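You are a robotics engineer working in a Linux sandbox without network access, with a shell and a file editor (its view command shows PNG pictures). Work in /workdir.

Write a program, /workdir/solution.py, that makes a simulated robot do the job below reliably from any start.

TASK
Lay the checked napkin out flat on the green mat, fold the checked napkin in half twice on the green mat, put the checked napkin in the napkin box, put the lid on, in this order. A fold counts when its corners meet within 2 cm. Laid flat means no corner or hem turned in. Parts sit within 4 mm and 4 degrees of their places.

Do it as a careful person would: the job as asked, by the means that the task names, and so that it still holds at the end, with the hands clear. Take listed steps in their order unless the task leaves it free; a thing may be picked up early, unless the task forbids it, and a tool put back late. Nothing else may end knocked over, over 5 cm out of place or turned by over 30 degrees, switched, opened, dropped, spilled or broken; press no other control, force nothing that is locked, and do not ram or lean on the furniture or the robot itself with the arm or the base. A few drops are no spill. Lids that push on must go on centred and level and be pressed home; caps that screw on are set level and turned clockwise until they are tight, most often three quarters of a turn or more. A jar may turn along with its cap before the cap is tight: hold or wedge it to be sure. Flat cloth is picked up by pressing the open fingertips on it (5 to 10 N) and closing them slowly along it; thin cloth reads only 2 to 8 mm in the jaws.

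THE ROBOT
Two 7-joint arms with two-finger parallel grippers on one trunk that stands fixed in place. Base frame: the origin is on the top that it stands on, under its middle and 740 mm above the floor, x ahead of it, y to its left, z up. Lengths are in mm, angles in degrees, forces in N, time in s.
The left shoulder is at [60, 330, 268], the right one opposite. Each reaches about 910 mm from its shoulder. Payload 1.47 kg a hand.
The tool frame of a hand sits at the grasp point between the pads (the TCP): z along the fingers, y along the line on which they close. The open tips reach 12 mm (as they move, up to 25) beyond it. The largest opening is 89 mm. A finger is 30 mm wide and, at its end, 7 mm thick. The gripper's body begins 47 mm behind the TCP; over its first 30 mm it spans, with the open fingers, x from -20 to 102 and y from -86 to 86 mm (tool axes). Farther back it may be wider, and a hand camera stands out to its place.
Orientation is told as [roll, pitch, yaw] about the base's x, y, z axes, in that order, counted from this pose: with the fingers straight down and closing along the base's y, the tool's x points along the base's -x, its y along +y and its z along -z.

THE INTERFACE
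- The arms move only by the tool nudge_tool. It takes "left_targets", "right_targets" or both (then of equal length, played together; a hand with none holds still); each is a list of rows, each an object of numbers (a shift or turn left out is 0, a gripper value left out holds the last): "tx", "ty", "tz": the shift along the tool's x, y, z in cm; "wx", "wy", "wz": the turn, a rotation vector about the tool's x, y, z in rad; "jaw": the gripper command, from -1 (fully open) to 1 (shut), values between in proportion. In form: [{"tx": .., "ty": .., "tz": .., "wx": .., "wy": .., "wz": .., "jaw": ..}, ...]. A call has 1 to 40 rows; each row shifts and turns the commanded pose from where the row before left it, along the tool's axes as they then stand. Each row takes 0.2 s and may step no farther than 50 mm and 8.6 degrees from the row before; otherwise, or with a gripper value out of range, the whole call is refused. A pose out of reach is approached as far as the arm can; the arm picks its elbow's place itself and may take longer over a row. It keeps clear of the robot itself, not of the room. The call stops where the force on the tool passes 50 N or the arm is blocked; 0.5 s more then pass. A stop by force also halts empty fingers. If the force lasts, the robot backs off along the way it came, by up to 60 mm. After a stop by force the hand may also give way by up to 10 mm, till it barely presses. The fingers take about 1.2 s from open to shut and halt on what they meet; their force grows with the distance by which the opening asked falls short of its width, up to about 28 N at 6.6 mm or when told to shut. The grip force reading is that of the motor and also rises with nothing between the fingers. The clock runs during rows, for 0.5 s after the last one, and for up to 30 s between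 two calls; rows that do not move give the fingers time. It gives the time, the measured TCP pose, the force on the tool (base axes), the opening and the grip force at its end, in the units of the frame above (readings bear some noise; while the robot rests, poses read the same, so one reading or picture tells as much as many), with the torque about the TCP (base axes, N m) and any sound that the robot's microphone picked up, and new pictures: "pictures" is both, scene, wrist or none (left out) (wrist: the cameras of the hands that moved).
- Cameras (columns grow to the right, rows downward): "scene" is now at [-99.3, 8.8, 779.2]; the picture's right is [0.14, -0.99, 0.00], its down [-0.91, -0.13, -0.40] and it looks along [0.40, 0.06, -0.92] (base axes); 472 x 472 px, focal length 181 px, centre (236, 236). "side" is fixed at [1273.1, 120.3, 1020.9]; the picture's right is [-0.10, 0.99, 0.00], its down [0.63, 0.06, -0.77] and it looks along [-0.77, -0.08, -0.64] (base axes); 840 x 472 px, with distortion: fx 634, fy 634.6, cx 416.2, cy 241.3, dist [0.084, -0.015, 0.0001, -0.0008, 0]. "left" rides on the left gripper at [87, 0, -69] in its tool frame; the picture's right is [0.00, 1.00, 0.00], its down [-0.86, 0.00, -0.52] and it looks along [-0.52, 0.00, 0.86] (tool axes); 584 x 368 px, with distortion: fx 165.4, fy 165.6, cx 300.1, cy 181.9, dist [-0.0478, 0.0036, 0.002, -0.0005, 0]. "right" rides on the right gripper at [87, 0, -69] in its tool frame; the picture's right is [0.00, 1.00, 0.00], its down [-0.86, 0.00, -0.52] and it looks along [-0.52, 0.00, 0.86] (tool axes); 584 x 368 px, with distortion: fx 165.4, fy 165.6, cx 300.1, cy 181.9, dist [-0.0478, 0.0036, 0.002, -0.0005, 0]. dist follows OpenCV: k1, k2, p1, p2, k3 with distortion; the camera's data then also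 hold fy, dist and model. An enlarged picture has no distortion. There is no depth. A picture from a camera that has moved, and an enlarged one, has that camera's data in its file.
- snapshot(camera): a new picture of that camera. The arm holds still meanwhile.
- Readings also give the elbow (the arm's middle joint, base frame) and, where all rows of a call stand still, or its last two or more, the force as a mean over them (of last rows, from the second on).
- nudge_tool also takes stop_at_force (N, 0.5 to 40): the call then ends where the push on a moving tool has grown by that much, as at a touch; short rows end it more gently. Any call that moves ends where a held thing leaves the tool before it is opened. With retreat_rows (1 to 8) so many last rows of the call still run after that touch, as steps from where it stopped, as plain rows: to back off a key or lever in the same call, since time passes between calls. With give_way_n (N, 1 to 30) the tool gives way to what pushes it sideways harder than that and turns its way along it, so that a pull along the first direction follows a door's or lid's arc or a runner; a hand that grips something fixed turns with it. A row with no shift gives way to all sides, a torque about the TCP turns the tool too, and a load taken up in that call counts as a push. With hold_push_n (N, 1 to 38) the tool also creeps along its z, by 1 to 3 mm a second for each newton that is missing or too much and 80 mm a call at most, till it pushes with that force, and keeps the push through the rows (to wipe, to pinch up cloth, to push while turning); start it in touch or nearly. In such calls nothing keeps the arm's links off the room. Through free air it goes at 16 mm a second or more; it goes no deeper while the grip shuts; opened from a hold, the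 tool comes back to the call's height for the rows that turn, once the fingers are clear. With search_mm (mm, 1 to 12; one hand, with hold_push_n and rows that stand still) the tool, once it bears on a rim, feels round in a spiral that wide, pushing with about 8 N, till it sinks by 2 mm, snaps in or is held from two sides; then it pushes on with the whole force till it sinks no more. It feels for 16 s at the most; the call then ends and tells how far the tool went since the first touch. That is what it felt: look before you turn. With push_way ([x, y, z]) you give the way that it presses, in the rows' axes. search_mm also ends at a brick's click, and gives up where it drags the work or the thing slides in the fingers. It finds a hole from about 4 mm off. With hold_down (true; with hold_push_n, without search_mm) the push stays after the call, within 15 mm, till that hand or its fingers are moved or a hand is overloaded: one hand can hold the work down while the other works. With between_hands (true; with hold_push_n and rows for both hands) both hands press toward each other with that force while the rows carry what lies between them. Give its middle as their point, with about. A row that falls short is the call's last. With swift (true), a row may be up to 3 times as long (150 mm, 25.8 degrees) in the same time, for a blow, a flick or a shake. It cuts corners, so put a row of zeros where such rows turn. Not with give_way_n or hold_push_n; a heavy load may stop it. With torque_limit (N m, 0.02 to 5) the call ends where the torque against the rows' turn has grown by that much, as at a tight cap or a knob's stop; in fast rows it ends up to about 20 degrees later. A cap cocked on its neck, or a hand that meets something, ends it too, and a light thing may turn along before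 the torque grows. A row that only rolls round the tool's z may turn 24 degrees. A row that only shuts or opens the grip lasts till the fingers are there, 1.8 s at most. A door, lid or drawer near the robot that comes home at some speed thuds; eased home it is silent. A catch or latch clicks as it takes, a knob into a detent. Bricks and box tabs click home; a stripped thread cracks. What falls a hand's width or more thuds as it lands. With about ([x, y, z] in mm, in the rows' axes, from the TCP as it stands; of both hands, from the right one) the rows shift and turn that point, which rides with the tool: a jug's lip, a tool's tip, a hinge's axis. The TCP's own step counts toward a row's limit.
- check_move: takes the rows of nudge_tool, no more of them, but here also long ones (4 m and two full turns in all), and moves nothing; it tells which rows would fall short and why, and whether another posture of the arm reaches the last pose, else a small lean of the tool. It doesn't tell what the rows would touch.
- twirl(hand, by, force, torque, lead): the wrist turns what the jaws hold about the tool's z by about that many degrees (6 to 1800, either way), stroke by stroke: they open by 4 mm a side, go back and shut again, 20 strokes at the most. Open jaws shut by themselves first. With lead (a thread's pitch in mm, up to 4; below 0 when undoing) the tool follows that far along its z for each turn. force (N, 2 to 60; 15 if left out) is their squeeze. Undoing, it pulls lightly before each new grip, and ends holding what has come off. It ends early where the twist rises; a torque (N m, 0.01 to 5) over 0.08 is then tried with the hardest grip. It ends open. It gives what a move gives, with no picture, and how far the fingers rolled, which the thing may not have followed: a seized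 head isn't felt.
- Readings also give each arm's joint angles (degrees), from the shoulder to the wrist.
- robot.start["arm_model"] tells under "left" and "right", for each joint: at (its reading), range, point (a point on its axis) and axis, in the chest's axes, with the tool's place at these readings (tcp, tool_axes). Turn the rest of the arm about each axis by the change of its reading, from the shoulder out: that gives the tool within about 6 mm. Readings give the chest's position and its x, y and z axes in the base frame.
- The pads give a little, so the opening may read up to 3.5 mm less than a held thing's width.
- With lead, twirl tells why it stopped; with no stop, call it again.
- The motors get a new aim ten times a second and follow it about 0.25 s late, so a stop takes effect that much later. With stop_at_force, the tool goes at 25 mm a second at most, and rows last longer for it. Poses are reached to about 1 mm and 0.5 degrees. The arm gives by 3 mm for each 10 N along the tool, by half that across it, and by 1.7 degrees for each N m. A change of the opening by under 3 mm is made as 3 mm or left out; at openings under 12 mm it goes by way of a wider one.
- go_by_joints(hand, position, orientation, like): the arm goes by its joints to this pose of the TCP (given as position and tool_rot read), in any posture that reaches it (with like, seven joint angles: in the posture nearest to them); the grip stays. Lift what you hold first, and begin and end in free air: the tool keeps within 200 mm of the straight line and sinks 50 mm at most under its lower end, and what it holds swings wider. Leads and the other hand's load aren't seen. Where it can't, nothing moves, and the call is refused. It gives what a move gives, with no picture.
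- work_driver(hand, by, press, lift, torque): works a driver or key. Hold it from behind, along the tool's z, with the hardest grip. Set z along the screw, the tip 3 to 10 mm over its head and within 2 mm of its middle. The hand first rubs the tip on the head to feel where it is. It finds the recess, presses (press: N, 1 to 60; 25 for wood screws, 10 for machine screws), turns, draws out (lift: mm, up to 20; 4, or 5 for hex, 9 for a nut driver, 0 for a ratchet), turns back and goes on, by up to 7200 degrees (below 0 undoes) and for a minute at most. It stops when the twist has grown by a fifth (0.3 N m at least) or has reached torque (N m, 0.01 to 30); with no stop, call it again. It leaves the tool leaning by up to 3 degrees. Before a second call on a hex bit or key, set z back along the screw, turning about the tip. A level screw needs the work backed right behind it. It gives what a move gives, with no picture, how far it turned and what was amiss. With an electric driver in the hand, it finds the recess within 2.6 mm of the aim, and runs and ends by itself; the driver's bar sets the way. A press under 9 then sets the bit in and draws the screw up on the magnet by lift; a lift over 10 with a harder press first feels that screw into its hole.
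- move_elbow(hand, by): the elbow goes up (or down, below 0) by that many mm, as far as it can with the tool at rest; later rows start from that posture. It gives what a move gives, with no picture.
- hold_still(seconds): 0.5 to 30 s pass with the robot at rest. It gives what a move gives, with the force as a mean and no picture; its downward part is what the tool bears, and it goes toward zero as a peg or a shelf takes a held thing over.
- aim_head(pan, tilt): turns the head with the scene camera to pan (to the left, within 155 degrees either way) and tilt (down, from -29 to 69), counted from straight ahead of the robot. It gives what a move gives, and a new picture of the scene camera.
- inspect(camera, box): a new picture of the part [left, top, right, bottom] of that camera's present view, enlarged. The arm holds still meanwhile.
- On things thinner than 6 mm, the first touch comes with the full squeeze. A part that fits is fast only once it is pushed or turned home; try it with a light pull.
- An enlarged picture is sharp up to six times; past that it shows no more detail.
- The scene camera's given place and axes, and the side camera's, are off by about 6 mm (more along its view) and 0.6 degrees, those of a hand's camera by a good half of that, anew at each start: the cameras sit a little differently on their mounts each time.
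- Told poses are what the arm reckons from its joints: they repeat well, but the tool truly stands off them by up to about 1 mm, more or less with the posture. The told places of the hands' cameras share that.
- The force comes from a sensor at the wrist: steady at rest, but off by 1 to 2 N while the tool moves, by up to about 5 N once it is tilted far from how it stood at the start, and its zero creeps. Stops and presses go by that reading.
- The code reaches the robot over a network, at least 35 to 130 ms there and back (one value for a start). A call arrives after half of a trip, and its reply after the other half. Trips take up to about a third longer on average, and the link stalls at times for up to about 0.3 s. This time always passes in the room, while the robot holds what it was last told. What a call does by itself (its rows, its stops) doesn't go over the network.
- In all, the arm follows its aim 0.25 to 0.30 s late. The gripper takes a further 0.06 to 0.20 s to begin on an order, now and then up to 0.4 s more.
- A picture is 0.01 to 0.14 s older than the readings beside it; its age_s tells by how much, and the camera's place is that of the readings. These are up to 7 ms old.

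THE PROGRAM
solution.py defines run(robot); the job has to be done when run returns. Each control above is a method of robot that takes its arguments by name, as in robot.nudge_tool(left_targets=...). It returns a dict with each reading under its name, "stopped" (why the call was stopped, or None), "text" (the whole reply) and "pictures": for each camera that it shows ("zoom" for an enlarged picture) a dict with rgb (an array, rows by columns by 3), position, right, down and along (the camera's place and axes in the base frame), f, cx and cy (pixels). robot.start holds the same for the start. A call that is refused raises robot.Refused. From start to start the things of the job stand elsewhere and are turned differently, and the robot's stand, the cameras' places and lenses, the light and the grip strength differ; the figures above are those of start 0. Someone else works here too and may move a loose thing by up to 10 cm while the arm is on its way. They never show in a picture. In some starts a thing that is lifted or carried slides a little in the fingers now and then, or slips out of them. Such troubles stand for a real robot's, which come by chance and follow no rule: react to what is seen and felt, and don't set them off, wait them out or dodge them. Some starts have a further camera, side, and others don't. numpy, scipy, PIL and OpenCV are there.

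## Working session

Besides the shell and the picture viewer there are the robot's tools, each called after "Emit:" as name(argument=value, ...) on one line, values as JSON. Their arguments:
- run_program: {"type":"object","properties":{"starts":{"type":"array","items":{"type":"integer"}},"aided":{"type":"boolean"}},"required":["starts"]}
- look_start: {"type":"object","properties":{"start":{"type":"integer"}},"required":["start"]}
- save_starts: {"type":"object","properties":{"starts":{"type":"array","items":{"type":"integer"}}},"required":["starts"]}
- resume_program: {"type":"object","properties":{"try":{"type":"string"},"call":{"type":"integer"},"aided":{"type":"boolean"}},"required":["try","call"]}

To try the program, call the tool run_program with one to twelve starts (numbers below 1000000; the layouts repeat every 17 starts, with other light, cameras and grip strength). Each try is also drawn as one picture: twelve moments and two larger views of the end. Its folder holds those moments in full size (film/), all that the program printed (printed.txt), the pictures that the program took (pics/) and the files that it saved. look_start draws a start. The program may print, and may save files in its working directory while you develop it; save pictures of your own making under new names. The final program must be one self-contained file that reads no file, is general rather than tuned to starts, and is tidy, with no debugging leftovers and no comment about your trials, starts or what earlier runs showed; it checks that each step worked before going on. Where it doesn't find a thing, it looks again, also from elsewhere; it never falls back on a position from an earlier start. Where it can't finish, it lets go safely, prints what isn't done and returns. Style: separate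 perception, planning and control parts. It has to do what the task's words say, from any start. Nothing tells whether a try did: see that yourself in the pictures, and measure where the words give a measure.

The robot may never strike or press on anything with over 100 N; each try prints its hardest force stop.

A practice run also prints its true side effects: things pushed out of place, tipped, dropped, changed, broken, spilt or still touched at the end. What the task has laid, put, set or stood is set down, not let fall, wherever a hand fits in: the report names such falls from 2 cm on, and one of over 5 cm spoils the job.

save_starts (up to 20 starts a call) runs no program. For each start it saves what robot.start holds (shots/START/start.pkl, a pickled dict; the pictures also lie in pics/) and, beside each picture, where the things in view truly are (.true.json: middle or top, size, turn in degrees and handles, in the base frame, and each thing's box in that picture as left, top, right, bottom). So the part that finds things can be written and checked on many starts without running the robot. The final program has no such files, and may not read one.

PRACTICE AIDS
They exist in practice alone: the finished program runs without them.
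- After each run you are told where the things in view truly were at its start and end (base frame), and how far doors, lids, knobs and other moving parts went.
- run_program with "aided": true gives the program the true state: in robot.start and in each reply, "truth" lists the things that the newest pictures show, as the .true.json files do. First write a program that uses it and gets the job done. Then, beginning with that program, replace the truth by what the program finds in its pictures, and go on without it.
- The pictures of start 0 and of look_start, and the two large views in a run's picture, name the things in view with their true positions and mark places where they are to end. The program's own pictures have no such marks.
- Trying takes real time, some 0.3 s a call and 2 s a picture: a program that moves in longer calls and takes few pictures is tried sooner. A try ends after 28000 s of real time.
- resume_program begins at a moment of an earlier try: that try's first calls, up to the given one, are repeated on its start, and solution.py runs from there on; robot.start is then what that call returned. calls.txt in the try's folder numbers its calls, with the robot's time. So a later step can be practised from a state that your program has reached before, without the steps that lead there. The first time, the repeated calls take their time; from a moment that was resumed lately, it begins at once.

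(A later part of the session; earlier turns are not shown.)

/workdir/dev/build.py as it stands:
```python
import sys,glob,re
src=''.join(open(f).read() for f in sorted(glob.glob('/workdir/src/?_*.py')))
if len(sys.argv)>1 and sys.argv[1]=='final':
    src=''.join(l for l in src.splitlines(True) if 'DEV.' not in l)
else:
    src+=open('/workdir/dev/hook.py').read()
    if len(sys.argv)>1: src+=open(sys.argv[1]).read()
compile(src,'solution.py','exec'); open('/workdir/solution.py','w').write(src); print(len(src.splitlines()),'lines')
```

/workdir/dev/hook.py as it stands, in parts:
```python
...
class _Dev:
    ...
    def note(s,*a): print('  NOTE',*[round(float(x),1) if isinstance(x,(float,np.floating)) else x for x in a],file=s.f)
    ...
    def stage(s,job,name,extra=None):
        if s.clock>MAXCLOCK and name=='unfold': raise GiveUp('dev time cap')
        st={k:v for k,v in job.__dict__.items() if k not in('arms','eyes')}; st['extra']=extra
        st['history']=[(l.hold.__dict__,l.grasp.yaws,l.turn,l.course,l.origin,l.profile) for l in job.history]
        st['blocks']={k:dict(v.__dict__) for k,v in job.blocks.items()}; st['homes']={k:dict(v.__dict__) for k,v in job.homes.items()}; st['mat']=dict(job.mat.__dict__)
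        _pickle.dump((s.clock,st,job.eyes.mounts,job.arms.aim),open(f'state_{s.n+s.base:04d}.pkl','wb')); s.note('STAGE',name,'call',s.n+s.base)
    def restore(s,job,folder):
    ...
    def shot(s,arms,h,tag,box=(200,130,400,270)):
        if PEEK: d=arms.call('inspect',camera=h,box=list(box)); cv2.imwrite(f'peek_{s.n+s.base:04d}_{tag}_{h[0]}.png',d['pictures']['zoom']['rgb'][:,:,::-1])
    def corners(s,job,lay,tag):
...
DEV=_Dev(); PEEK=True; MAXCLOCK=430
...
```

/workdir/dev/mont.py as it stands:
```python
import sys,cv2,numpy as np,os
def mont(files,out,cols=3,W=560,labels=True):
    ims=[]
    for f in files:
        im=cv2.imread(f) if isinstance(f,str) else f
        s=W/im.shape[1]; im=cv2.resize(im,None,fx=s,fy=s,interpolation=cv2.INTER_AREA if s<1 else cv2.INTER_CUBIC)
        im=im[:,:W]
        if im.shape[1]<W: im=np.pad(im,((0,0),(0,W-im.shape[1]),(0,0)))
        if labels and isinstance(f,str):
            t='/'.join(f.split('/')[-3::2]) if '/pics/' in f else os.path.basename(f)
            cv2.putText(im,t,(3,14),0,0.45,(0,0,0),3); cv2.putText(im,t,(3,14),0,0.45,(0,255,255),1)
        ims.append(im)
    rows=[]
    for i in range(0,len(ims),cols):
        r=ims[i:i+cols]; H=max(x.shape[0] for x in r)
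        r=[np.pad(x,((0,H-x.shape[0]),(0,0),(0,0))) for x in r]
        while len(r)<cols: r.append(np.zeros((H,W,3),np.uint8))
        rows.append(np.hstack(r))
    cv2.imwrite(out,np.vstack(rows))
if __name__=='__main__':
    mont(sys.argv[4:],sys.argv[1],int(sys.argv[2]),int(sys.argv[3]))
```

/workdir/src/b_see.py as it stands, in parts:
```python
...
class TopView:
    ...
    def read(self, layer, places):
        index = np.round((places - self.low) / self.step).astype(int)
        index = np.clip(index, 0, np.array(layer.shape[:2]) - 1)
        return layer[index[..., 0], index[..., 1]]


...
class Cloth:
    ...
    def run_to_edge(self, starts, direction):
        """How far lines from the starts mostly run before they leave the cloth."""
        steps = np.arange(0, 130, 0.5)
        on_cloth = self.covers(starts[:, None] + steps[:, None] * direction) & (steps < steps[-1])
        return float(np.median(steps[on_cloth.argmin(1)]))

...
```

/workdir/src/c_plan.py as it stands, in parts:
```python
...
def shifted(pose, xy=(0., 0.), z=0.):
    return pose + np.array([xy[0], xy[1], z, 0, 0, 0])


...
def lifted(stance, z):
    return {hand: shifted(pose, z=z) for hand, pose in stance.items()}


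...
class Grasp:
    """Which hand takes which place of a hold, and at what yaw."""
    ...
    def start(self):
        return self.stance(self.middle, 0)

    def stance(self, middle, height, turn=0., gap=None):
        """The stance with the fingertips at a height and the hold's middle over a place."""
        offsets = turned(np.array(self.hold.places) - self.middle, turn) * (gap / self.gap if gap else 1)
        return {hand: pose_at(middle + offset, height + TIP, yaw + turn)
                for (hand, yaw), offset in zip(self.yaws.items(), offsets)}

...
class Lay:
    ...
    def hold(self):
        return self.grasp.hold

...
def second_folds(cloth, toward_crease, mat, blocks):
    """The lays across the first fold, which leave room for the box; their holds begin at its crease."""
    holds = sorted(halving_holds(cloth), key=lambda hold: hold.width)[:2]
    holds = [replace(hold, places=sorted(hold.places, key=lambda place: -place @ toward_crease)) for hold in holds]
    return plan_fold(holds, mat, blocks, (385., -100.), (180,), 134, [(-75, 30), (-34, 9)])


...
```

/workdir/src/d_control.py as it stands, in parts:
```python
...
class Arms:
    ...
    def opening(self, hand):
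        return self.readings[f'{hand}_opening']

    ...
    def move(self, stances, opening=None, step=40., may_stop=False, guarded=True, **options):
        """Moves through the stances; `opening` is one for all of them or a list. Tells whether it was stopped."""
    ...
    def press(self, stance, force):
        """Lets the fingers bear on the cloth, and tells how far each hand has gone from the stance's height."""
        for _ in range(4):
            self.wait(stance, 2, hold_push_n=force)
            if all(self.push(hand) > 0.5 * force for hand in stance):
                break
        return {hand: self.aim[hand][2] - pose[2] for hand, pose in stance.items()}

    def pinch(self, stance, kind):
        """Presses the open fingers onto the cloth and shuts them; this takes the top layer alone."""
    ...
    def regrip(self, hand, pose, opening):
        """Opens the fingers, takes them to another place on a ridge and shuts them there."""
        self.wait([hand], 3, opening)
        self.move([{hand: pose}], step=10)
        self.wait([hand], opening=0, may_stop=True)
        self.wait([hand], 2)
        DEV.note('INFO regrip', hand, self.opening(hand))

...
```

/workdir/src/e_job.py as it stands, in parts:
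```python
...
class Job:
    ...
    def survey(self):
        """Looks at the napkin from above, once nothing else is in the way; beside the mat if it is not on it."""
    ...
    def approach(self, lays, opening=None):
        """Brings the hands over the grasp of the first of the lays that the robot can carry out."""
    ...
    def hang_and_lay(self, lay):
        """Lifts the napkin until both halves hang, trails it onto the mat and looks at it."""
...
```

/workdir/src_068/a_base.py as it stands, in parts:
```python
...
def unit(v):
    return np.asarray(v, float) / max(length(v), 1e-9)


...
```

```bash
cd /workdir && ls -tr dev/x*.py | tr '\n' ' '; for r in $(seq 40 67); do d=$(ls -d runs/0${r}_start* 2>/dev/null | head -1); [ -n "$d" ] && echo "$d $(grep -E 'RESULT' $d/log.txt | sed 's/.*RESULT//' | tr '\n' ';' | cut -c1-200)"; done; for f in 24 27 30 33; do echo "--- $f"; cut -c1-210 dev/x$f.py | head -24; done
```

```text
dev/x23.py dev/x25.py dev/x28.py dev/x29.py dev/x30.py dev/x32.py dev/xlib.py dev/xmid.py dev/x34_.py dev/x34.py dev/x37.py dev/x39.py dev/x40.py dev/x41.py dev/x42.py dev/x43.py dev/x44.py dev/x45.py dev/x46.py dev/x48.py dev/x49.py dev/x47.py runs/040_start8  [4, 104, 114, 114, 125, 129] top 30.0;
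runs/041_start8  [27, 71, 80, 96, 125, 127] top 30.0;
runs/042_start8  [27, 109, 125, 132, 160, 172] top 34.0;
runs/043_start8  [9, 27, 28, 33, 35, 44] top 26.0;
runs/044_start8 
runs/045_start8 
runs/046_start8  [4, 14, 15, 18, 21, 23] top 19.0;
runs/047_start8  [4, 7, 10, 11, 13, 20] top 20.0;
runs/048_start8  [6, 15, 19, 30, 34, 48] top 23.0;
runs/049_start8  [20, 59, 61, 74, 83, 94] top 35.0;
runs/050_start8  [6, 118, 140, 146, 156, 160] top 30.0;
runs/051_start8  [5, 6, 7, 16, 18, 19] top 17.0;
runs/052_start8  [5, 7, 9, 24, 30, 33] top 27.0;
runs/053_start8  [5, 25, 28, 30, 52, 56] top 33.0;
runs/054_start8  [4, 11, 13, 14, 14, 23] top 22.0;
runs/055_start8  [17, 88, 112, 117, 184, 194] top 36.0;
runs/056_start8  [6, 9, 11, 11, 14, 15] top 19.0;
runs/057_start8  [11, 108, 116, 121, 181, 190] top 31.0;
runs/058_start8  [43, 96, 98, 105, 130, 146] top 36.0;
runs/059_start8 
runs/060_start8 
runs/061_start8 
runs/062_start8  [5, 56, 68, 72, 76, 80] top 46.0;
runs/063_start8  [9, 15, 18, 20, 23, 29] top 23.0; [8, 31, 70, 72, 89, 89] top 37.0; [17, 23, 103, 118, 122, 137] top 29.0;
runs/064_start8  [34, 65, 78, 86, 105, 118] top 40.0;
runs/065_start8  [4, 4, 6, 24, 25, 27] top 21.0;
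runs/066_start8 
runs/067_start8  [1, 1, 315, 315, 315, 315] top 13.0; [2, 3, 3, 11, 11, 11] top 17.0; [1, 6, 6, 9, 14, 14] top 29.0; [1, 10, 10, 14, 14, 15] top 25.0;
--- 24
--- 27
--- 30

def truth(job,tag,hands=HANDS,box=(170,90,430,300)):
    for hand in hands:
        d=job.arms.call('inspect',camera=hand,box=list(box)); cv2.imwrite(f'peek_{DEV.n+DEV.base:04d}_{tag}_{hand[0]}.png',d['pictures']['zoom']['rgb'][:,:,::-1])
    return np.array(DEV.truth['checked napkin']['own_corners'],float)
def rel(C,o,c,tag):
    DEV.note('REL',tag,np.round(np.c_[(C[:,:2]-o)@c,(C[:,:2]-o)@left_of(c),C[:,2]]).astype(int).tolist())
def result(job,tag):
    C=truth(job,'',()); D=np.linalg.norm(C[:,None]-C,axis=-1)
    DEV.note('RESULT',tag,np.round(np.sort(D[np.triu_indices(4,1)])).astype(int).tolist(),'top',DEV.truth['checked napkin']['top_z'])
def hand_footprint(pose):
    return pose[:2]+turned(np.array([(20,62),(-20,62),(-105,25),(-105,-25),(-20,-62),(20,-62)],float),pose[3])
def probe(job):
    a=job.arms
    for opening in (56,):
      for cl,cr in ((45,-45),(-135,-45),(-135,-90),(-45,-90),(45,-90),(90,-90)):
        st=lambda gap:{'left':pose_at((400,gap/2),110,cl-180),'right':pose_at((400,-gap/2),110,cr-180)}
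        a.travel(st(260),opening)
        ok=[g for g in (170,160,150,140,130,120,110) if a.reaches([st(g)])]
        DEV.note('PROBE',opening,cl,cr,min(ok,default=None))
def corner_hold(corners,centre,depth=10):
    along=unit(corners[-1]-corners[0]) if len(corners)==2 else None
    if along is None:
        d=unit(centre-corners[0]); return Hold('corner',[corners[0]+depth*d],d,depth,closing=[left_of(d)])
--- 33cut: dev/x24.py: No such file or directory
cut: dev/x27.py: No such file or directory
cut: dev/x33.py: No such file or directory
```

```bash
cd /workdir && for r in 040 041 042 043 046 047 048 049 050 051 052 053 054 055 056 057 058 062 064 065; do echo "#### $r $(grep -E 'RESULT' runs/${r}_start8/log.txt | sed 's/.*RESULT//' | tr '\n' ';' | cut -c1-60)"; done > /dev/null; ex(){ awk '/^class _Dev/{f=1} f&&/DEV.note\(.EXCEPTION/{g=1;next} g' runs/$1_start8/solution.py | grep -v '^$' | cut -c1-200; }; for r in 043 046 047 051; do echo "#### $r"; ex $r | tail -22; done
```

```text
#### 043
    if kind=='pressed':
        tent,opening,force=map(float,V[1:4])
        lay=job.approach(second_folds(cloth,toward,job.mat,job.blocks)); g=lay.grasp; M,P=g.yaws
        DEV.corners(job,lay,'before')
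        a.pinch({M:g.start[M]},'middle'); a.move([{M:shifted(g.start[M],z=tent)}],step=10)
        r=finger_reach(opening)-TIP
        a.move([{P:shifted(g.start[P],z=r+30)},{P:shifted(g.start[P],z=r+2.5)}],opening,step=20)
        a.press([P],force)
        DEV.corners(job,lay,'tent')
        a.wait([P],opening=0,hold_push_n=force,may_stop=True)
        a.move([a.stance([P],z=14)],0,may_stop=True)
        a.move([lifted(g.start,50)],0,step=12)
        DEV.note('INFO openings',[a.opening(h) for h in g.yaws])
        DEV.corners(job,lay,'pinched')
    cloth=job.hang_and_lay(lay)
    DEV.corners(job,lay,'end'); DEV.stage(job,'folded twice',lay.course); is_folded(cloth,2)
    return cloth,lay.course
SRC={428.4:'039_start8'}
def experiment(robot):
    V=variant().split(','); job=Job(robot); DEV.restore(job,V[0])
    cloth=job.survey()
    fold2(job,cloth,job.extra,V[1:])
#### 046
        d=unit(lay.hold.places[0]-lay.hold.places[1])
        DEV.corners(job,lay,'before')
        a.pinch({M:g.start[M]},'middle')
        a.move([{M:shifted(g.start[M],z=tent),P:shifted(g.start[P],z=tips)}],step=12); a.wait([P],1,opening)
        a.move([a.stance(HANDS,tow*d)],step=8)
        g=Grasp(replace(g.hold,places=[p+tow*d for p in g.hold.places]),g.yaws); lay=replace(lay,grasp=g)
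        DEV.corners(job,lay,'tent')
        for wider in (None,18,26):
            if wider: a.wait([P],3,wider)
            a.wait([P],opening=0,may_stop=True); DEV.note('INFO straddle',a.opening(P))
            if a.opening(P)<6: break
        a.move([lifted(g.start,50)],step=12)
        DEV.note('INFO openings',[a.opening(h) for h in g.yaws])
        DEV.corners(job,lay,'pinched')
    cloth=job.hang_and_lay(lay)
    DEV.corners(job,lay,'end'); DEV.stage(job,'folded twice',lay.course); is_folded(cloth,2)
    return cloth,lay.course
SRC={428.4:'039_start8'}
def experiment(robot):
    V=variant().split(','); job=Job(robot); DEV.restore(job,V[0])
    cloth=job.survey()
    fold2(job,cloth,job.extra,V[1:])
#### 047
        d=unit(lay.hold.places[0]-lay.hold.places[1])
        DEV.corners(job,lay,'before')
        a.pinch({M:g.start[M]},'middle')
        a.move([{M:shifted(g.start[M],z=tent),P:shifted(g.start[P],z=tips)}],step=12); a.wait([P],1,opening)
        a.move([a.stance(HANDS,tow*d)],step=8)
        g=Grasp(replace(g.hold,places=[p+tow*d for p in g.hold.places]),g.yaws); lay=replace(lay,grasp=g)
        DEV.corners(job,lay,'tent')
        for wider in (None,18,26):
            if wider: a.wait([P],3,wider)
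            a.wait([P],opening=0,may_stop=True); DEV.note('INFO straddle',a.opening(P))
            if a.opening(P)<6: break
        a.move([lifted(g.start,50)],step=12)
        DEV.note('INFO openings',[a.opening(h) for h in g.yaws])
        DEV.corners(job,lay,'pinched')
    cloth=job.hang_and_lay(lay)
    DEV.corners(job,lay,'end'); DEV.stage(job,'folded twice',lay.course); is_folded(cloth,2)
    return cloth,lay.course
SRC={428.4:'039_start8'}
def experiment(robot):
    V=variant().split(','); job=Job(robot); DEV.restore(job,V[0])
    cloth=job.survey()
    fold2(job,cloth,job.extra,V[1:])
#### 051
        a.wait([M],opening=0,may_stop=True); DEV.note('INFO M',a.opening(M))
        a.wait([P],1,opening)
        a.move([{M:shifted(g.start[M],out*d,tent),P:shifted(g.start[P],z=tips)}],step=20)
        a.move([a.stance(HANDS,tow*d)],step=8); shot(P,'ridge')
        g=Grasp(replace(g.hold,places=[g.hold.places[0]+(tow+out)*d,g.hold.places[1]+tow*d]),g.yaws); lay=replace(lay,grasp=g)
        C=corners_now()[DEV.order]; o=g.middle; c=lay.hold.inward
        DEV.note('REL towed',np.round(np.c_[(C[:,:2]-o)@c,(C[:,:2]-o)@left_of(c),C[:,2]]).astype(int).tolist())
        for wider in (None,18,26):
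            if wider: a.wait([P],3,wider)
            a.wait([P],opening=0,may_stop=True); DEV.note('INFO straddle',a.opening(P))
            if a.opening(P)<6: break
        a.move([lifted(g.start,50)],step=12)
        DEV.note('INFO openings',[a.opening(h) for h in g.yaws])
        DEV.corners(job,lay,'pinched')
    cloth=job.hang_and_lay(lay)
    DEV.corners(job,lay,'end'); DEV.stage(job,'folded twice',lay.course); is_folded(cloth,2)
    return cloth,lay.course
SRC={428.4:'039_start8'}
def experiment(robot):
    V=variant().split(','); job=Job(robot); DEV.restore(job,V[0])
    cloth=job.survey()
    fold2(job,cloth,job.extra,V[1:])
```

```bash
cd /workdir && ex(){ awk '/^class _Dev/{f=1} f&&/DEV.note\(.EXCEPTION/{g=1;next} g' runs/$1_start8/solution.py | grep -v '^$' | cut -c1-200; }; for r in $(seq 40 65); do echo "0$r: $(ex 0$r | grep -oE "kind==.[a-z_]+" | cut -d"'" -f2 | tr '\n' ' ') | $(grep -iE 'variant' runs/0${r}_start8/log.txt | head -1 | cut -c1-80)"; done; cat dev/xlib.py | cut -c1-200 | head -30; sed -n 1,140p src/b_see.py | grep -nE "^def |^class "; grep -nE "^def |^class |^    def " src/b_see.py | tail -45
```

```text
040: lean regrip  |   NOTE INFO variant 039_start8,lean,10,10,18
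041: lean regrip pressed  |   NOTE INFO variant 039_start8,pressed,35,40,10
042: lean regrip pressed  |   NOTE INFO variant 039_start8,pressed,35,40,24
043: lean regrip pressed  |   NOTE INFO variant 039_start8,regrip,45,26,22
044: lean regrip pressed explore  |   NOTE INFO variant 039_start8,explore,0,0/45/0,40/45/0,80/45/0,80/45/20,100/70/
045: lean regrip pressed explore  |   NOTE INFO variant 039_start8,explore,12,0/45/0,0/45/25,40/45/25,60/70/25,80/90
046: lean regrip pressed explore tow  |   NOTE INFO variant 039_start8,tow,45,28,15,38
047: lean regrip pressed explore tow  |   NOTE INFO variant 039_start8,tow,45,40,25,40
048: lean regrip pressed explore tow feed  |   NOTE INFO variant 039_start8,feed,45,30,26,40,15,4
049: lean regrip pressed explore tow feed  |   NOTE INFO variant 039_start8,feed,45,36,34,40,12,10
050: lean regrip pressed explore tow feed  |   NOTE INFO variant 039_start8,feed,30,30,28,40,20,0
051: lean regrip pressed explore tow feed deep  |   NOTE INFO variant 039_start8,deep,45,20,35,32,20,40,0
052: lean regrip pressed explore tow feed deep  |   NOTE INFO variant 039_start8,deep,35,8,30,30,18,40,4
053: lean regrip pressed explore tow feed deep spread  |   NOTE INFO variant 039_start8,spread,1,32,66,84,0,18
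054: lean regrip pressed explore tow feed deep spread  |   NOTE INFO variant 039_start8,spread,0,24,60,84,14,18
055: lean regrip pressed explore tow feed deep spread strip  |   NOTE INFO variant 039_start8,strip,6,12,12,50
056: lean regrip pressed explore tow feed deep spread strip  |   NOTE INFO variant 039_start8,tow,45,18,10,40,n152
057:  |   NOTE INFO variant 039_start8,n150
058:  |   NOTE INFO variant 039_start8,probe=1
059:  |   NOTE INFO variant 039_start8,a,deep=20,alpha=0,beta=10,l2=0,out=0,H=45,tips=10
060:  |   NOTE INFO variant 039_start8,s,regrip=0
061:  |   NOTE INFO variant 039_start8,a,along=82,tips=18,op=30,beta=12,l2=3
062:  |   NOTE INFO variant 039_start8,a,along=82,tips=18,op=30,beta=12,l2=3,H2=70,far=4
063:  |   NOTE INFO variant 039_start8,12,along=86,tips=16,op=32,beta=12,l2=11
064:  |   NOTE INFO variant 039_start8,mm,along=124,tips=6,op=38,beta=6,l2=0
065:  |   NOTE INFO variant 039_start8,mm

def truth(job,tag,hands=HANDS,box=(170,90,430,300)):
    for hand in hands:
        d=job.arms.call('inspect',camera=hand,box=list(box)); cv2.imwrite(f'peek_{DEV.n+DEV.base:04d}_{tag}_{hand[0]}.png',d['pictures']['zoom']['rgb'][:,:,::-1])
    return np.array(DEV.truth['checked napkin']['own_corners'],float)
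def rel(C,o,c,tag):
    DEV.note('REL',tag,np.round(np.c_[(C[:,:2]-o)@c,(C[:,:2]-o)@left_of(c),C[:,2]]).astype(int).tolist())
def result(job,tag):
    C=truth(job,'',()); D=np.linalg.norm(C[:,None]-C,axis=-1)
    DEV.note('RESULT',tag,np.round(np.sort(D[np.triu_indices(4,1)])).astype(int).tolist(),'top',DEV.truth['checked napkin']['top_z'])
def hand_footprint(pose):
    return pose[:2]+turned(np.array([(20,62),(-20,62),(-105,25),(-105,-25),(-20,-62),(20,-62)],float),pose[3])
def probe(job):
    a=job.arms
    for opening in (56,):
      for cl,cr in ((45,-45),(-135,-45),(-135,-90),(-45,-90),(45,-90),(90,-90)):
        st=lambda gap:{'left':pose_at((400,gap/2),110,cl-180),'right':pose_at((400,-gap/2),110,cr-180)}
        a.travel(st(260),opening)
        ok=[g for g in (170,160,150,140,130,120,110) if a.reaches([st(g)])]
        DEV.note('PROBE',opening,cl,cr,min(ok,default=None))
def corner_hold(corners,centre,depth=10):
    along=unit(corners[-1]-corners[0]) if len(corners)==2 else None
    if along is None:
        d=unit(centre-corners[0]); return Hold('corner',[corners[0]+depth*d],d,depth,closing=[left_of(d)])
    inward=normal_toward(along,centre-corners[0]); ds=[unit(inward+along),unit(inward-along)]
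    return Hold('corner',[p+depth*d for p,d in zip(corners,ds)],inward,depth*.707,length(corners[1]-corners[0]),[left_of(d) for d in ds],depth*.707)
PINCH_OPENINGS['corner']=56.
def squeeze(a,g):
    S=g.stance(g.middle,0); r=finger_reach(56)-TIP
    a.move([lifted(S,30),lifted(S,r+2.5)],56,step=25)
14:class View:
42:class TopView:
65:def greenness(rgb):
69:def blueness(rgb):
73:def warmth(rgb):
77:def is_blue(rgb):
81:def is_green(rgb):
85:def tidy(mask, operation, size):
90:def largest_contour(mask):
101:class Mat:
114:def find_mat(view):
125:def find_blocks(view):
85:def tidy(mask, operation, size):
90:def largest_contour(mask):
101:class Mat:
106:    def centre(self):
109:    def margin(self, points):
114:def find_mat(view):
125:def find_blocks(view):
150:def has_ribbon(top, centre, yaw):
162:def block_edges(view, block, reach):
190:def blue_step(view, pixel, normal, reach):
206:def edge_misfit(view, block, finds):
213:def fit_block(pictures, block, mount, calibrate=False, reaches=(30, 12, 5, 3)):
218:    def unpack(x):
222:    def misfit(x):
240:def find_clutter(view, mat, block):
266:class Corner:
276:    def inward(self):
280:    def clear(self):
285:class Cloth:
294:    def share(self):
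299:    def centre(self):
302:    def along_outline(self, index, start, stop):
307:    def covers(self, places):
310:    def run_to_edge(self, starts, direction):
316:    def corner_near(self, place, inward_a, inward_b, leeway=20):
324:    def weave_at(self, place, radius=30):
328:    def follows_checks(self, place, along):
332:    def along_checks(self, place, along):
336:    def between_stripes(self, place, across):
345:def cloth_mask(top, mat):
365:def cloth_from(top, mask):
375:def find_cloth(view, mat, window=None):
380:def find_packed_cloth(view, box):
388:def even_outline(points):
397:def weave_of(top, mask):
406:def find_corners(cloth):
426:def outer_square(cloth):
443:def cloth_corners(cloth):
449:def side_lengths(corners):
453:def straying(cloth, corners):
459:def shortfalls(cloth, corners):
464:def unevenness(cloth):
473:def is_spread(cloth):
480:def is_folded(cloth, times):
488:def lies_in_box(cloth, box):
```

```bash
cd /workdir && cat dev/x49.py | cut -c1-220; grep -l "def variant" dev/*.py; grep -h -A7 "def variant" dev/x46.py dev/x45.py dev/x39.py | head -10; sed -n 262,491p src/b_see.py
```

```text
def shots(arms,tag,z=None):
    if z is not None: arms.move([{h:pose_at(arms.aim[h],TIP+z,arms.aim[h][3]) for h in HANDS}])
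    for h in HANDS: DEV.shot(arms,h,tag,(230,160,370,260))
def iron(arms,grasp,force=8,widest=60):
    out=-grasp.hold.inward; start=grasp.start
    def at(o,sink): return {h:shifted(p,out*o/2,finger_reach(o)-TIP+sink[h]) for h,p in start.items()}
    arms.move([at(12,dict.fromkeys(start,z)) for z in (25,2.5)],12)
    arms.press(start,force)
    sink={h:arms.aim[h][2]-p[2] for h,p in at(12,dict.fromkeys(start,0)).items()}
    os=[*range(18,widest+1,6),widest,widest]
    arms.move([at(o,sink) for o in os],[float(o) for o in os])
    arms.move([arms.stance(start,z=25)])
def experiment(robot):
    job=Job(robot); DEV.restore(job,'039_start8'); job.clutter=[]; arms=job.arms
    cloth=job.survey(); hold=replace(max(edge_holds(cloth,39),key=lambda e:e.inward@job.extra),kind='loose')
    lay=job.approach(plan_spread(hold,job.mat))
    arms.pinch(lay.grasp.start,'middle'); arms.move(lay.lift()); gap=arms.stretch(lay.hold.width-2*INSET+14)
    st=lay.stances(gap); arms.move(st[:-2],step=25); shots(arms,'a_trail'); arms.move(st[-2:],step=10); shots(arms,'b_down')
    arms.move([arms.stance(HANDS,z=-4)]); arms.press(HANDS,5)
    arms.move([arms.stance(HANDS)]*5+[arms.stance(HANDS,20*lay.course),arms.stance(HANDS,20*lay.course,20)],[12,19,26,33,40,None,None],step=8); shots(arms,'c_open')
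    cloth=job.survey(); DEV.stage(job,'flat')
    hold=max(edge_holds(cloth,15),key=lambda e:e.inward[0]*-1); g=max(grasps_for(hold),key=lambda g:slack([g.start])+abs(g.yaws['left']-g.yaws['right'])/3)
    arms.travel(lifted(g.start,FREE_HEIGHT-TIP),60); arms.move([lifted(g.start,20)]); shots(arms,'d_before')
    arms.pinch(g.start,'hem'); arms.move([lifted(g.start,1)]); arms.wait(HANDS,4,60); shots(arms,'e_released',20)
    iron(arms,g.moved(30*hold.inward)); arms.move([lifted(g.start,20)]); shots(arms,'f_ironed')
    arms.move([lifted(g.start,20),lifted(g.start,3)],0); arms.press(HANDS,15); arms.move([lifted(g.start,20)],60); arms.wait(HANDS,3); shots(arms,'g_stamped')
dev/x34.py
dev/x40.py
dev/x41.py
dev/x42.py
dev/x43.py
dev/x44.py
dev/x45.py
dev/x46.py
dev/xlib.py
def variant():
    L=open('/workdir/dev/variants.txt').read().split(); open('/workdir/dev/variants.txt','w').write(' '.join(L[1:])); DEV.note('INFO variant',L[0]); return L[0]
_if=is_folded
def is_folded(c,n): DEV.note('INFO is_folded',_if(c,n)); return True
def experiment(robot):
    V=variant().split(','); job=Job(robot); DEV.restore(job,V[0]); job.clutter=[]
    cloth=job.survey(); hold=min(edge_holds(cloth,BITE),key=lambda e:e.inward@job.extra)
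    lay=job.approach(plan_fold([hold],job.mat,job.blocks,(360,0),(180,),DEEP_GRIP_PROFILE),BITE+10)
--
def variant():
OUTLINE_STEP = 2.


@dataclass
class Corner:
    """A tip of the cloth's outline; `quality` tells how much it looks like a corner of the napkin."""
    place: np.ndarray
    index: int
    back: np.ndarray
    ahead: np.ndarray
    angle: float
    quality: float

    @property
    def inward(self):
        return unit(self.back + self.ahead)

    @property
    def clear(self):
        return self.quality > 0.4


@dataclass
class Cloth:
    """The napkin from above; its outline runs anticlockwise."""
    top: TopView
    mask: np.ndarray
    outline: np.ndarray
    weave: np.ndarray
    corners: list = field(default_factory=list)

    @property
    def share(self):
        """How much of the flat napkin's area it covers."""
        return float(self.mask.sum() * self.top.step ** 2) / NAPKIN ** 2

    @property
    def centre(self):
        return self.top.xy[self.mask].mean(0)

    def along_outline(self, index, start, stop):
        """The outline from `start` to `stop` mm after the point `index`; before it where negative."""
        steps = np.arange(start, stop + np.sign(stop - start), np.sign(stop - start) * OUTLINE_STEP)
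        return self.outline[(index + np.round(steps / OUTLINE_STEP).astype(int)) % len(self.outline)]

    def covers(self, places):
        return self.top.read(self.mask, np.asarray(places))

    def run_to_edge(self, starts, direction):
        """How far lines from the starts mostly run before they leave the cloth."""
        steps = np.arange(0, 130, 0.5)
        on_cloth = self.covers(starts[:, None] + steps[:, None] * direction) & (steps < steps[-1])
        return float(np.median(steps[on_cloth.argmin(1)]))

    def corner_near(self, place, inward_a, inward_b, leeway=20):
        """Where the two edges meet that leave a corner near a place roughly along the given ways."""
        for depth, nearest in ((leeway + 10, leeway), (25, 10), (25, 8)):
            offsets = np.arange(nearest, nearest + 27, 3)[:, None]
            for along, across in ((inward_a, inward_b), (inward_b, inward_a)):
                place = place + (depth - self.run_to_edge(place + depth * along + offsets * across, -along)) * along
        return place

    def weave_at(self, place, radius=30):
        near = self.weave[np.linalg.norm(self.top.xy - place, axis=-1) < radius]
        return near.sum() / (np.abs(near).sum() + 1e-6)

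    def follows_checks(self, place, along):
        """From 1 where the checks round a place run with a direction to -1 where they run aslant."""
        return float((self.weave_at(place) * np.exp(-4j * np.radians(heading(along)))).real)

    def along_checks(self, place, along):
        """The run of the checks round a place that is nearest to a direction."""
        return turned(along, wrap(np.angle(self.weave_at(place), deg=True) / 4 - heading(along), 90))

    def between_stripes(self, place, across):
        """The nearest place in a direction where one stripe of the checks ends and the next begins."""
        steps, offsets = np.arange(-38, 39), np.arange(-9, 10)
        patch = self.top.read(self.top.rgb, place + steps[:, None, None] * across + offsets[:, None] * left_of(across))
        shade, window = greenness(patch).mean(1), np.hanning(len(steps))
        wave = (window * (shade - np.average(shade, weights=window))) @ np.exp(1j * np.pi * steps / STRIPE)
        return place + wrap((np.angle(wave) / np.pi + 0.5) * STRIPE, STRIPE) * across


def cloth_mask(top, mat):
    """Where the napkin is: told from the mat by its colour, and from the wood by its pale checks."""
    rgb = cv2.GaussianBlur(top.rgb, (0, 0), 0.8)
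    depth = np.minimum((top.xy - mat.low).min(-1), (mat.high - top.xy).min(-1))
    green = is_green(rgb) & (depth > 0)
    if not green.any():
        return np.zeros_like(green)
    limit = 0.3 * np.median(greenness(rgb)[green])
    not_mat = (greenness(rgb) < limit) & (warmth(rgb) > -0.02) & (rgb.sum(-1) > 60)
    mask = not_mat & (depth > 6)
    wood = (depth < -12) & (warmth(rgb) > 0.1)
    if wood.any():
        pale = not_mat & (depth <= 6) & (warmth(rgb) < 0.55 * np.median(warmth(rgb)[wood]))
        pale = tidy(pale, cv2.MORPH_OPEN, 9)
        mask |= tidy(mask | pale, cv2.MORPH_CLOSE, 35) & not_mat & (depth <= 6)
    for shoulder in SHOULDER.values():
        mask &= np.linalg.norm(top.xy - shoulder, axis=-1) > 95
    return tidy(tidy(mask, cv2.MORPH_OPEN, 5), cv2.MORPH_CLOSE, 5)


def cloth_from(top, mask):
    contour = largest_contour(mask)
    if contour is None or cv2.contourArea(contour) < 2500:
        return None
    mask = cv2.drawContours(np.zeros(top.seen.shape, np.uint8), [contour], -1, 1, -1) > 0
    cloth = Cloth(top, mask, even_outline(top.places(contour)), weave_of(top, mask))
    cloth.corners = find_corners(cloth)
    return cloth


def find_cloth(view, mat, window=None):
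    top = TopView(view, *(window or (mat.low - 30, mat.high + 30)), z=1.)
    return cloth_from(top, cloth_mask(top, mat))


def find_packed_cloth(view, box):
    """The napkin as far as it lies within the rim of the box, seen from above."""
    top = TopView(view, box.centre - 170, box.centre + 170, z=7.)
    rgb = cv2.GaussianBlur(top.rgb, (0, 0), 0.8)
    floor = top.seen & top.inside(replace(box, side=BOX_INSIDE + 16).corners())
    return cloth_from(top, tidy(floor & (warmth(rgb) > -0.02) & ~is_green(rgb), cv2.MORPH_OPEN, 5))


def even_outline(points):
    if np.sum(points[:, 0] * np.roll(points[:, 1], -1) - points[:, 1] * np.roll(points[:, 0], -1)) < 0:
        points = points[::-1]
    points = sum(np.roll(points, k, 0) for k in range(-2, 3)) / 5
    run = np.concatenate([[0], np.cumsum(np.linalg.norm(np.diff(points, axis=0), axis=1))])
    steps = np.arange(0, run[-1], OUTLINE_STEP)
    return np.stack([np.interp(steps, run, points[:, k]) for k in range(2)], 1)


def weave_of(top, mask):
    """The run of the checks at each place: a complex number with four times their heading."""
    shade = cv2.GaussianBlur(np.log(top.rgb[..., 1:].sum(-1) + 20), (0, 0), 1.5)
    slope = cv2.Sobel(shade, cv2.CV_32F, 0, 1) + 1j * cv2.Sobel(shade, cv2.CV_32F, 1, 0)
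    inner = tidy(mask, cv2.MORPH_ERODE, 11)
    strength = np.minimum(np.abs(slope), np.percentile(np.abs(slope)[mask], 85)) ** 2
    return inner * strength * np.exp(4j * np.angle(slope))


def find_corners(cloth):
    outline, span = cloth.outline, int(26 / OUTLINE_STEP)
    back, ahead = np.roll(outline, span, 0) - outline, np.roll(outline, -span, 0) - outline
    angles = np.degrees(np.arctan2(back[:, 1], back[:, 0]) - np.arctan2(ahead[:, 1], ahead[:, 0])) % 360
    sharpest = np.min([np.roll(angles, k) for k in range(-span, span + 1)], 0)
    corners = []
    for index in np.flatnonzero((angles == sharpest) & (angles < 145)):
        (a, way_a, rough_a), (b, way_b, rough_b) = (
            fit_line(cloth.along_outline(index, sign * 6, sign * 42)) for sign in (-1, 1))
        angle = (heading(way_a) - heading(way_b)) % 360
        place = crossing(a, way_a, b, way_b)
        blunt = length(place - outline[index])
        checks = cloth.follows_checks(outline[index] + 32 * unit(way_a + way_b),
                                      turned(unit(way_a + way_b), 45))
        quality = (np.exp(-((angle - 90) / 24) ** 2 - (max(rough_a, rough_b) / 2.5) ** 2 - (blunt / 10) ** 2)
                   * np.clip(0.4 + checks, 0, 1))
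        corners.append(Corner(place if blunt < 5 else outline[index], index, way_a, way_b, angle, quality))
    return corners


def outer_square(cloth):
    """The corners, anticlockwise, of the four straight lines that the outline mostly runs along."""
    rough = cv2.boxPoints(cv2.minAreaRect(cloth.outline.astype(np.float32))).astype(float)
    if left_of(rough[1] - rough[0]) @ (rough[2] - rough[1]) < 0:
        rough = rough[::-1]
    sides = list(zip(rough, np.roll(rough, -1, 0)))
    nearest = np.argmin([distance_to_segment(cloth.outline, a, b) for a, b in sides], 0)
    lines = []
    for k, (a, b) in enumerate(sides):
        points = cloth.outline[nearest == k]
        if len(points) < 10:
            return rough
        line = cv2.fitLine(points.astype(np.float32), cv2.DIST_HUBER, 0, 0.01, 0.01)[:, 0].astype(float)
        lines.append((line[2:], line[:2]))
    return np.array([crossing(*lines[k - 1], *lines[k]) for k in range(4)])


def cloth_corners(cloth):
    """The corners of a napkin that lies square, in the order of `outer_square`."""
    rough = outer_square(cloth)
    return np.array([cloth.corner_near(p, unit(rough[k - 1] - p), unit(rough[k - 3] - p)) for k, p in enumerate(rough)])


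def side_lengths(corners):
    return np.linalg.norm(np.roll(corners, -1, 0) - corners, axis=1)


def straying(cloth, corners):
    """How far the outline strays from a quadrangle."""
    to_sides = [distance_to_segment(cloth.outline, a, b) for a, b in zip(corners, np.roll(corners, -1, 0))]
    return float(np.min(to_sides, 0).max())


def shortfalls(cloth, corners):
    """How far short the outline falls of each corner of a quadrangle."""
    return np.linalg.norm(cloth.outline[:, None] - corners, axis=-1).min(0)


def unevenness(cloth):
    """By how much the outline misses that of the flat napkin; zero or less with no corner or hem turned in."""
    corners = outer_square(cloth)
    skew = abs(length(corners[0] - corners[2]) - length(corners[1] - corners[3]))
    DEV.note('flat?', side_lengths(corners), 'stray', straying(cloth, corners), 'short', shortfalls(cloth, corners), 'skew', skew, 'share', round(cloth.share, 2).__repr__())
    return max(NAPKIN - 7 - side_lengths(corners).min(), straying(cloth, corners) - 8,
               shortfalls(cloth, corners).max() - 10, (skew - 25) / 3)


def is_spread(cloth):
    """Whether the outline shows no more than the curls and waves that pinches leave."""
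    corners = outer_square(cloth)
    return (side_lengths(corners).min() > NAPKIN - 30 and straying(cloth, corners) < 15
            and shortfalls(cloth, corners).max() < 18)


def is_folded(cloth, times):
    """Whether the outline is that of the napkin folded in half once or twice, with its edges meeting."""
    corners = outer_square(cloth)
    DEV.note('FOLD', times, side_lengths(corners), straying(cloth, corners), shortfalls(cloth, corners))
    excess = np.sort(side_lengths(corners)) - NAPKIN / np.array([2, 2, times, times])
    return -16 < excess.min() and excess.max() < 24 and excess.mean() < 14 and straying(cloth, corners) < 15


def lies_in_box(cloth, box):
    """Whether no part of the napkin climbs far up a wall of the box."""
    DEV.note('PACK', np.abs(turned(cloth.outline - box.centre, -box.yaw)).max())
    return np.abs(turned(cloth.outline - box.centre, -box.yaw)).max() < BOX_INSIDE / 2 + 5
```

```bash
cd /workdir && sed -n 232,335p src/c_plan.py; sed -n 1,64p src/b_see.py
```

```text
              for x in np.arange(mat.high[0] - 90, mat.low[0] + 100, -20) for y in np.arange(far, far - 130, -20)]
    places = [place for place in places if all(gap_between(place.corners(), thing) > 10 for thing in obstacles)
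              and min(gap_between(place.corners(), base) for base in base_footprints()) > 70]
    return sorted(places, key=lambda place: length(place.centre - block.centre) - 5 * side * place.centre[1])


def intruders(seen, known, mat):
    """Those of the blocks in sight that have come nearer to the work than they were."""
    def distance(block):
        return abs(block.centre[1] - work_centre(mat)[1])

    return {name: block for name, block in seen.items() if distance(block) < min(distance(known[name]), 385) - 35}


def plan_capping(lid, box, hand):
    """The grip on the lid and the place on the box that a hand can bring it to; None if it cannot."""
    def room(option):
        grip, seat = option
        end = riding_pose(grip, lid, seat)
        stances = [{hand: pose} for pose in (grip, raised(grip), end, raised(end, 150))]
        return min(slack(stances), 60) - 0.1 * abs(seat.yaw - lid.yaw)

    yaw = lid.yaw + wrap(box.yaw - lid.yaw, 90)
    seats = [replace(lid, centre=box.centre, yaw=yaw + turn) for turn in (0, 90, -90)]
    best = max(itertools.product(grips_on('lid', lid, hand), seats), key=room)
    return best if room(best) > 5 else None


def plan_lid_route(lid, seat, box, obstacles, mat):
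    """Places that lead the lid to its seat, each with its height: low until it comes to the box."""
    places = [lid] + (plan_route(lid, seat, obstacles, mat) or [seat])
    near = [gap_between(place.corners(), box.corners()) < 15 for place in places]
    return [(place, BOX.top + 7 if any(near[:k + 2]) else 8) for k, place in enumerate(places)]


def relay_places(lid, box, mat):
    """Places on the mat, clear of the box, where both hands reach the lid; the best first."""
    places = [replace(lid, centre=np.array([x, y], float), yaw=lid.yaw - wrap(lid.yaw, 90))
              for x in range(230, 480, 30) for y in range(-260, 0, 20)]
    places = [place for place in places if gap_between(place.corners(), box.corners()) > 30]
    return sorted(places, key=lambda place: length(place.centre - [max(330, mat.low[0] + 110), -60]))


# ----- holds on the napkin ------------------------------------------------------------

@dataclass
class Hold:
    """Places on the napkin, one for each hand that is to take it, and the way from them into the cloth.

    Its kind is 'hem' for the very edge, 'loose' for two places farther in, 'tip' for one hand on a
    tip of the outline and 'heap' for one hand on the top of a heap.
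    """
    kind: str
    places: list
    inward: np.ndarray
    depth: float = DEEP                 # how far they lie from the edge
    width: float = NAPKIN               # the most cloth that there can be along that edge
    closing: list = None                # the lines on which the fingers shut, if not the inward one


def edge_hold(a, b, toward, depth):
    along = unit(b - a)
    inward = normal_toward(along, toward - a)
    places = [a + INSET * along + depth * inward, b - INSET * along + depth * inward]
    return Hold('hem', places, inward, depth, length(b - a))


def edge_holds(cloth, depth):
    """The holds on the four edges of a napkin that lies square, in the order of `outer_square`."""
    corners = cloth_corners(cloth)
    return [edge_hold(a, b, corners.mean(0), depth) for a, b in zip(corners, np.roll(corners, -1, 0))]


def onto_cloth(cloth, place, line):
    """The nearest place where a pinch along a line has both fingers on the cloth."""
    for _, dx, dy in sorted((np.hypot(dx, dy), dx, dy) for dx in range(-48, 49, 4) for dy in range(-48, 49, 4)):
        if cloth.covers([place + [dx, dy] + step * line for step in (-16, 0, 16)]).all():
            return place + [dx, dy]
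    return place


def loose_hold(cloth, places, inward, depth=DEEP, width=NAPKIN):
    """A hold near the places whose pinches run with the checks, since the cloth hardly buckles aslant."""
    closing = [cloth.along_checks(place, inward) for place in places]
    places = [onto_cloth(cloth, place, line) for place, line in zip(places, closing)]
    if len(places) == 1:
        return Hold('tip', places, inward, depth, width, closing)
    return Hold('loose', places, normal_toward(places[1] - places[0], inward), depth, width, closing)


def reuse(hold, last):
    """From 1 for a hold on the edge that was let go last to -1 for one on the edge that trailed."""
    return 0 if last is None or len(last.hold.places) == 1 else float(-last.course @ hold.inward)


def square_holds(cloth, last):
    """Holds on the hems of a nearly flat napkin. A turned-in edge is left to hang, since a pinch would fix it."""
    short = shortfalls(cloth, outer_square(cloth))
    wear = 6 if last is not None and last.hold.kind == 'hem' else 25
    flaws = [(short[k] + short[k - 3] + 2 * max(NAPKIN - 4 - hold.width, 0) + wear * reuse(hold, last), hold)
             for k, hold in enumerate(edge_holds(cloth, SHALLOW))]
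    return [replace(hold, width=NAPKIN) for _, hold in sorted(flaws, key=lambda item: item[0])]




# ======================================================================================
# Perception
# ======================================================================================

NAPKIN = 308.
STRIPE = 19.4          # the napkin's middle lines run between two of its stripes
BOX = Block(np.zeros(2), 0., side=202., top=40.)
LID = Block(np.zeros(2), 0., side=212., top=24.)
BOX_INSIDE = 196.


class View:
    """A picture with its camera; `mount` corrects the camera's place and turn in its own axes."""

    def __init__(self, picture, mount=np.zeros(6)):
        axes = np.array([picture[name] for name in ('right', 'down', 'along')], float)
        self.picture = picture
        self.origin = np.asarray(picture['position'], float) + mount[:3] @ axes
        self.axes = Rotation.from_rotvec(mount[3:], degrees=True).as_matrix() @ axes

    def project(self, points):
        lens = self.picture
        x, y, z = np.moveaxis((np.asarray(points, float) - self.origin) @ self.axes.T, -1, 0)
        z = np.where(z > 0.35 * np.hypot(x, y), z, np.nan)
        x, y = x / z, y / z
        k1, k2, p1, p2, k3 = lens.get('dist', np.zeros(5))
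        r = x * x + y * y
        gain = 1 + k1 * r + k2 * r ** 2 + k3 * r ** 3
        u = x * gain + 2 * p1 * x * y + p2 * (r + 2 * x * x)
        v = y * gain + p1 * (r + 2 * y * y) + 2 * p2 * x * y
        return np.stack([lens['f'] * u + lens['cx'], lens.get('fy', lens['f']) * v + lens['cy']], -1)

    def colours(self, pixels):
        """The colours at a grid of pixels; black outside the picture."""
        pixels = np.nan_to_num(pixels, nan=-9).astype(np.float32) - 0.5
        return cv2.remap(self.picture['rgb'].astype(np.float32), pixels[..., 0], pixels[..., 1],
                         cv2.INTER_LINEAR)


class TopView:
    """A picture mapped onto a level plane; rows run along x and columns along y."""

    def __init__(self, view, low, high, z=0., step=1.):
        self.low, self.step = np.asarray(low, float), step
        self.xy = np.stack(np.meshgrid(np.arange(low[0], high[0], step), np.arange(low[1], high[1], step),
                                       indexing='ij'), -1)
        self.rgb = view.colours(view.project(at_height(self.xy, z)))
        self.seen = self.rgb.sum(-1) > 0

    def places(self, contour):
        return self.low + contour.reshape(-1, 2)[:, ::-1] * self.step

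    def inside(self, polygon):
        pixels = np.round((polygon - self.low)[:, ::-1] / self.step).astype(np.int32)
        return cv2.fillPoly(np.zeros(self.seen.shape, np.uint8), [pixels], 1) > 0

    def read(self, layer, places):
        index = np.round((places - self.low) / self.step).astype(int)
        index = np.clip(index, 0, np.array(layer.shape[:2]) - 1)
        return layer[index[..., 0], index[..., 1]]
```

```bash
cd /workdir && cat > dev/x50.py <<'EOF'

def variant():
    L=open('/workdir/dev/variants.txt').read().split(); open('/workdir/dev/variants.txt','w').write(' '.join(L[1:])); DEV.note('INFO variant',L[0])
    return {k:float(v) for k,v in (p.split('=') for p in L[0].split(','))}
_if=is_folded
def is_folded(c,n): DEV.note('INFO is_folded',_if(c,n)); return True
BOXP=(215,140,385,260)
def fold2(job,cloth,toward,V):
    a=job.arms
    lay=job.approach(second_folds(cloth,toward,job.mat,job.blocks)); g=lay.grasp; M,P=g.yaws
    DEV.corners(job,lay,'before')
    out=unit(g.hold.places[1]-g.hold.places[0])
    row=g.hold.places[1]+np.arange(-20,21,4)[:,None]*g.hold.inward
    hem=cloth.run_to_edge(row,out); loop=cloth.run_to_edge(row-out*g.gap,-out); DEV.note('INFO hem',hem,loop)
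    at=lambda depth,z=0: shifted(g.start[P],(hem-depth)*out,z)
    R=V.get('R',16); op=V.get('op',30); d0=V.get('d0',22)
    a.move([{P:at(d0,14)},{P:at(d0,2.5)}],op); a.press([P],V.get('F',4))
    a.move([a.stance([P],-R*out),a.stance([P],-R*out),a.stance([P],-R*out,12)],step=5)
    a.move([{P:at(V.get('ov',10)-15,14)}]); DEV.shot(a,P,'bared',BOXP)
    places=[g.hold.places[0]-(loop-V.get('m',12))*out,g.hold.places[1]+(hem+15-V.get('ov',10))*out]
    g=Grasp(replace(g.hold,places=places),g.yaws)
    a.pinch(g.start,'middle'); DEV.note('INFO openings',a.opening(M),a.opening(P))
    DEV.shot(a,P,'took',BOXP)
    a.move([lifted(g.start,45)],step=12); DEV.shot(a,P,'tent',BOXP); DEV.shot(a,M,'tent',BOXP)
    if V.get('re'):
        for h,shift in ((M,5*out),(P,-V['re']*out)): a.regrip(h,shifted(g.start[h],shift,28),26); a.move([a.stance([h],z=0)])
        g=Grasp(replace(g.hold,places=[places[0]+5*out,places[1]-V['re']*out]),g.yaws)
    else: lay=replace(lay,profile=[(r,h+13) for r,h in lay.profile[:3]]+[(-70,38),(-22,8),(-14,5)])
    lay=replace(lay,grasp=g)
    DEV.corners(job,lay,'pinched')
    cloth=job.hang_and_lay(lay)
    DEV.corners(job,lay,'end'); DEV.stage(job,'folded twice',lay.course); is_folded(cloth,2)
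    return cloth,lay.course
def experiment(robot):
    V=variant(); job=Job(robot); DEV.restore(job,'039_start8'); job.clutter=[]
    cloth=job.survey()
    cloth,toward=fold2(job,cloth,job.extra,V)
EOF
python3 dev/build.py dev/x50.py && echo "R=16,ov=10" > dev/variants.txt
```

```text
2058 lines
```

Emit:
resume_program(try="039_start8", call=159, aided=true)

```text
start 8: the program ran to its end; ended at 285 s after 7 calls; force stops 0; side effects: gift napkin is still touched; picture: runs/072_start8/film.png
truly, at the start (base frame, mm): checked napkin middle [383.0, -50.0, 22.0], its own corners [[463.0, -90.0, 1.0], [407.0, 15.0, 1.0], [423.0, -12.0, 23.0], [300.0, -149.0, 12.0]], 18% lying open; green mat top [315.0, -50.0, 0.0], turned 90.0 degrees; napkin box top [309.0, 169.0, 4.0], turned -151.0 degrees; napkin box middle [309.0, 169.0, 20.0], turned -151.0 degrees; bow lid middle [294.0, -331.0, 22.0], turned 148.0 degrees
truly, at the end (base frame, mm): checked napkin middle [359.0, 6.0, 3.0], its own corners [[200.0, 73.0, 1.0], [202.0, 76.0, 1.0], [516.0, 81.0, 3.0], [515.0, 80.0, 4.0]], 49% lying open; green mat top [315.0, -50.0, 0.0], turned 90.0 degrees; napkin box top [312.0, 380.0, 4.0], turned -180.0 degrees; napkin box middle [312.0, 380.0, 20.0], turned -180.0 degrees; bow lid middle [312.0, -384.0, 22.0], turned -179.0 degrees
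~^^^^^^^^^^^^^^^^^
  File "solution.py", line 2058, in experiment
    cloth,toward=fold2(job,cloth,job.extra,V)
                 ~~~~~^^^^^^^^^^^^^^^^^^^^^^^
  File "solution.py", line 2038, in fold2
    a.move([{P:at(d0,14)},{P:at(d0,2.5)}],op); a.press([P],V.get('F',4))
                                               ~~~~~~~^^^^^^^^^^^^^^^^^^
  File "solution.py", line 1385, in press
    return {hand: self.aim[hand][2] - pose[2] for hand, pose in stance.items()}
                                                                ^^^^^^^^^^^^
AttributeError: 'list' object has no attribute 'items'
```

```bash
cd /workdir; d=$(ls -d runs/*_start8 | tail -1); grep -E "INFO|REL|RESULT|EXCEP|SETBACK" $d/log.txt | cut -c1-170; python3 dev/mont.py v/m.png 4 450 $d/peek_* $(ls $d/top_*.png | tail -1)
```

```text
  NOTE INFO variant R=16,ov=10
  NOTE REL before [[-156, 73, 1], [-155, 75, 1], [159, 79, 4], [160, 80, 3]]
  NOTE INFO hem 22.0 14.0
  NOTE EXCEPTION Traceback (most recent call last):[ WARN:0@0.010] global loadsave.cpp:275 findDecoder imread_('runs/072_start8/peek_*'): can't open/read file: check file path/integrity
Traceback (most recent call last):
  File "/workdir/dev/mont.py", line 21, in <module>
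    mont(sys.argv[4:],sys.argv[1],int(sys.argv[2]),int(sys.argv[3]))
    ~~~~^^^^^^^^^^^^^^^^^^^^^^^^^^^^^^^^^^^^^^^^^^^^^^^^^^^^^^^^^^^^
  File "/workdir/dev/mont.py", line 6, in mont
    s=W/im.shape[1]; im=cv2.resize(im,None,fx=s,fy=s,interpolation=cv2.INTER_AREA if s<1 else cv2.INTER_CUBIC)
        ^^^^^^^^
AttributeError: 'NoneType' object has no attribute 'shape'
```

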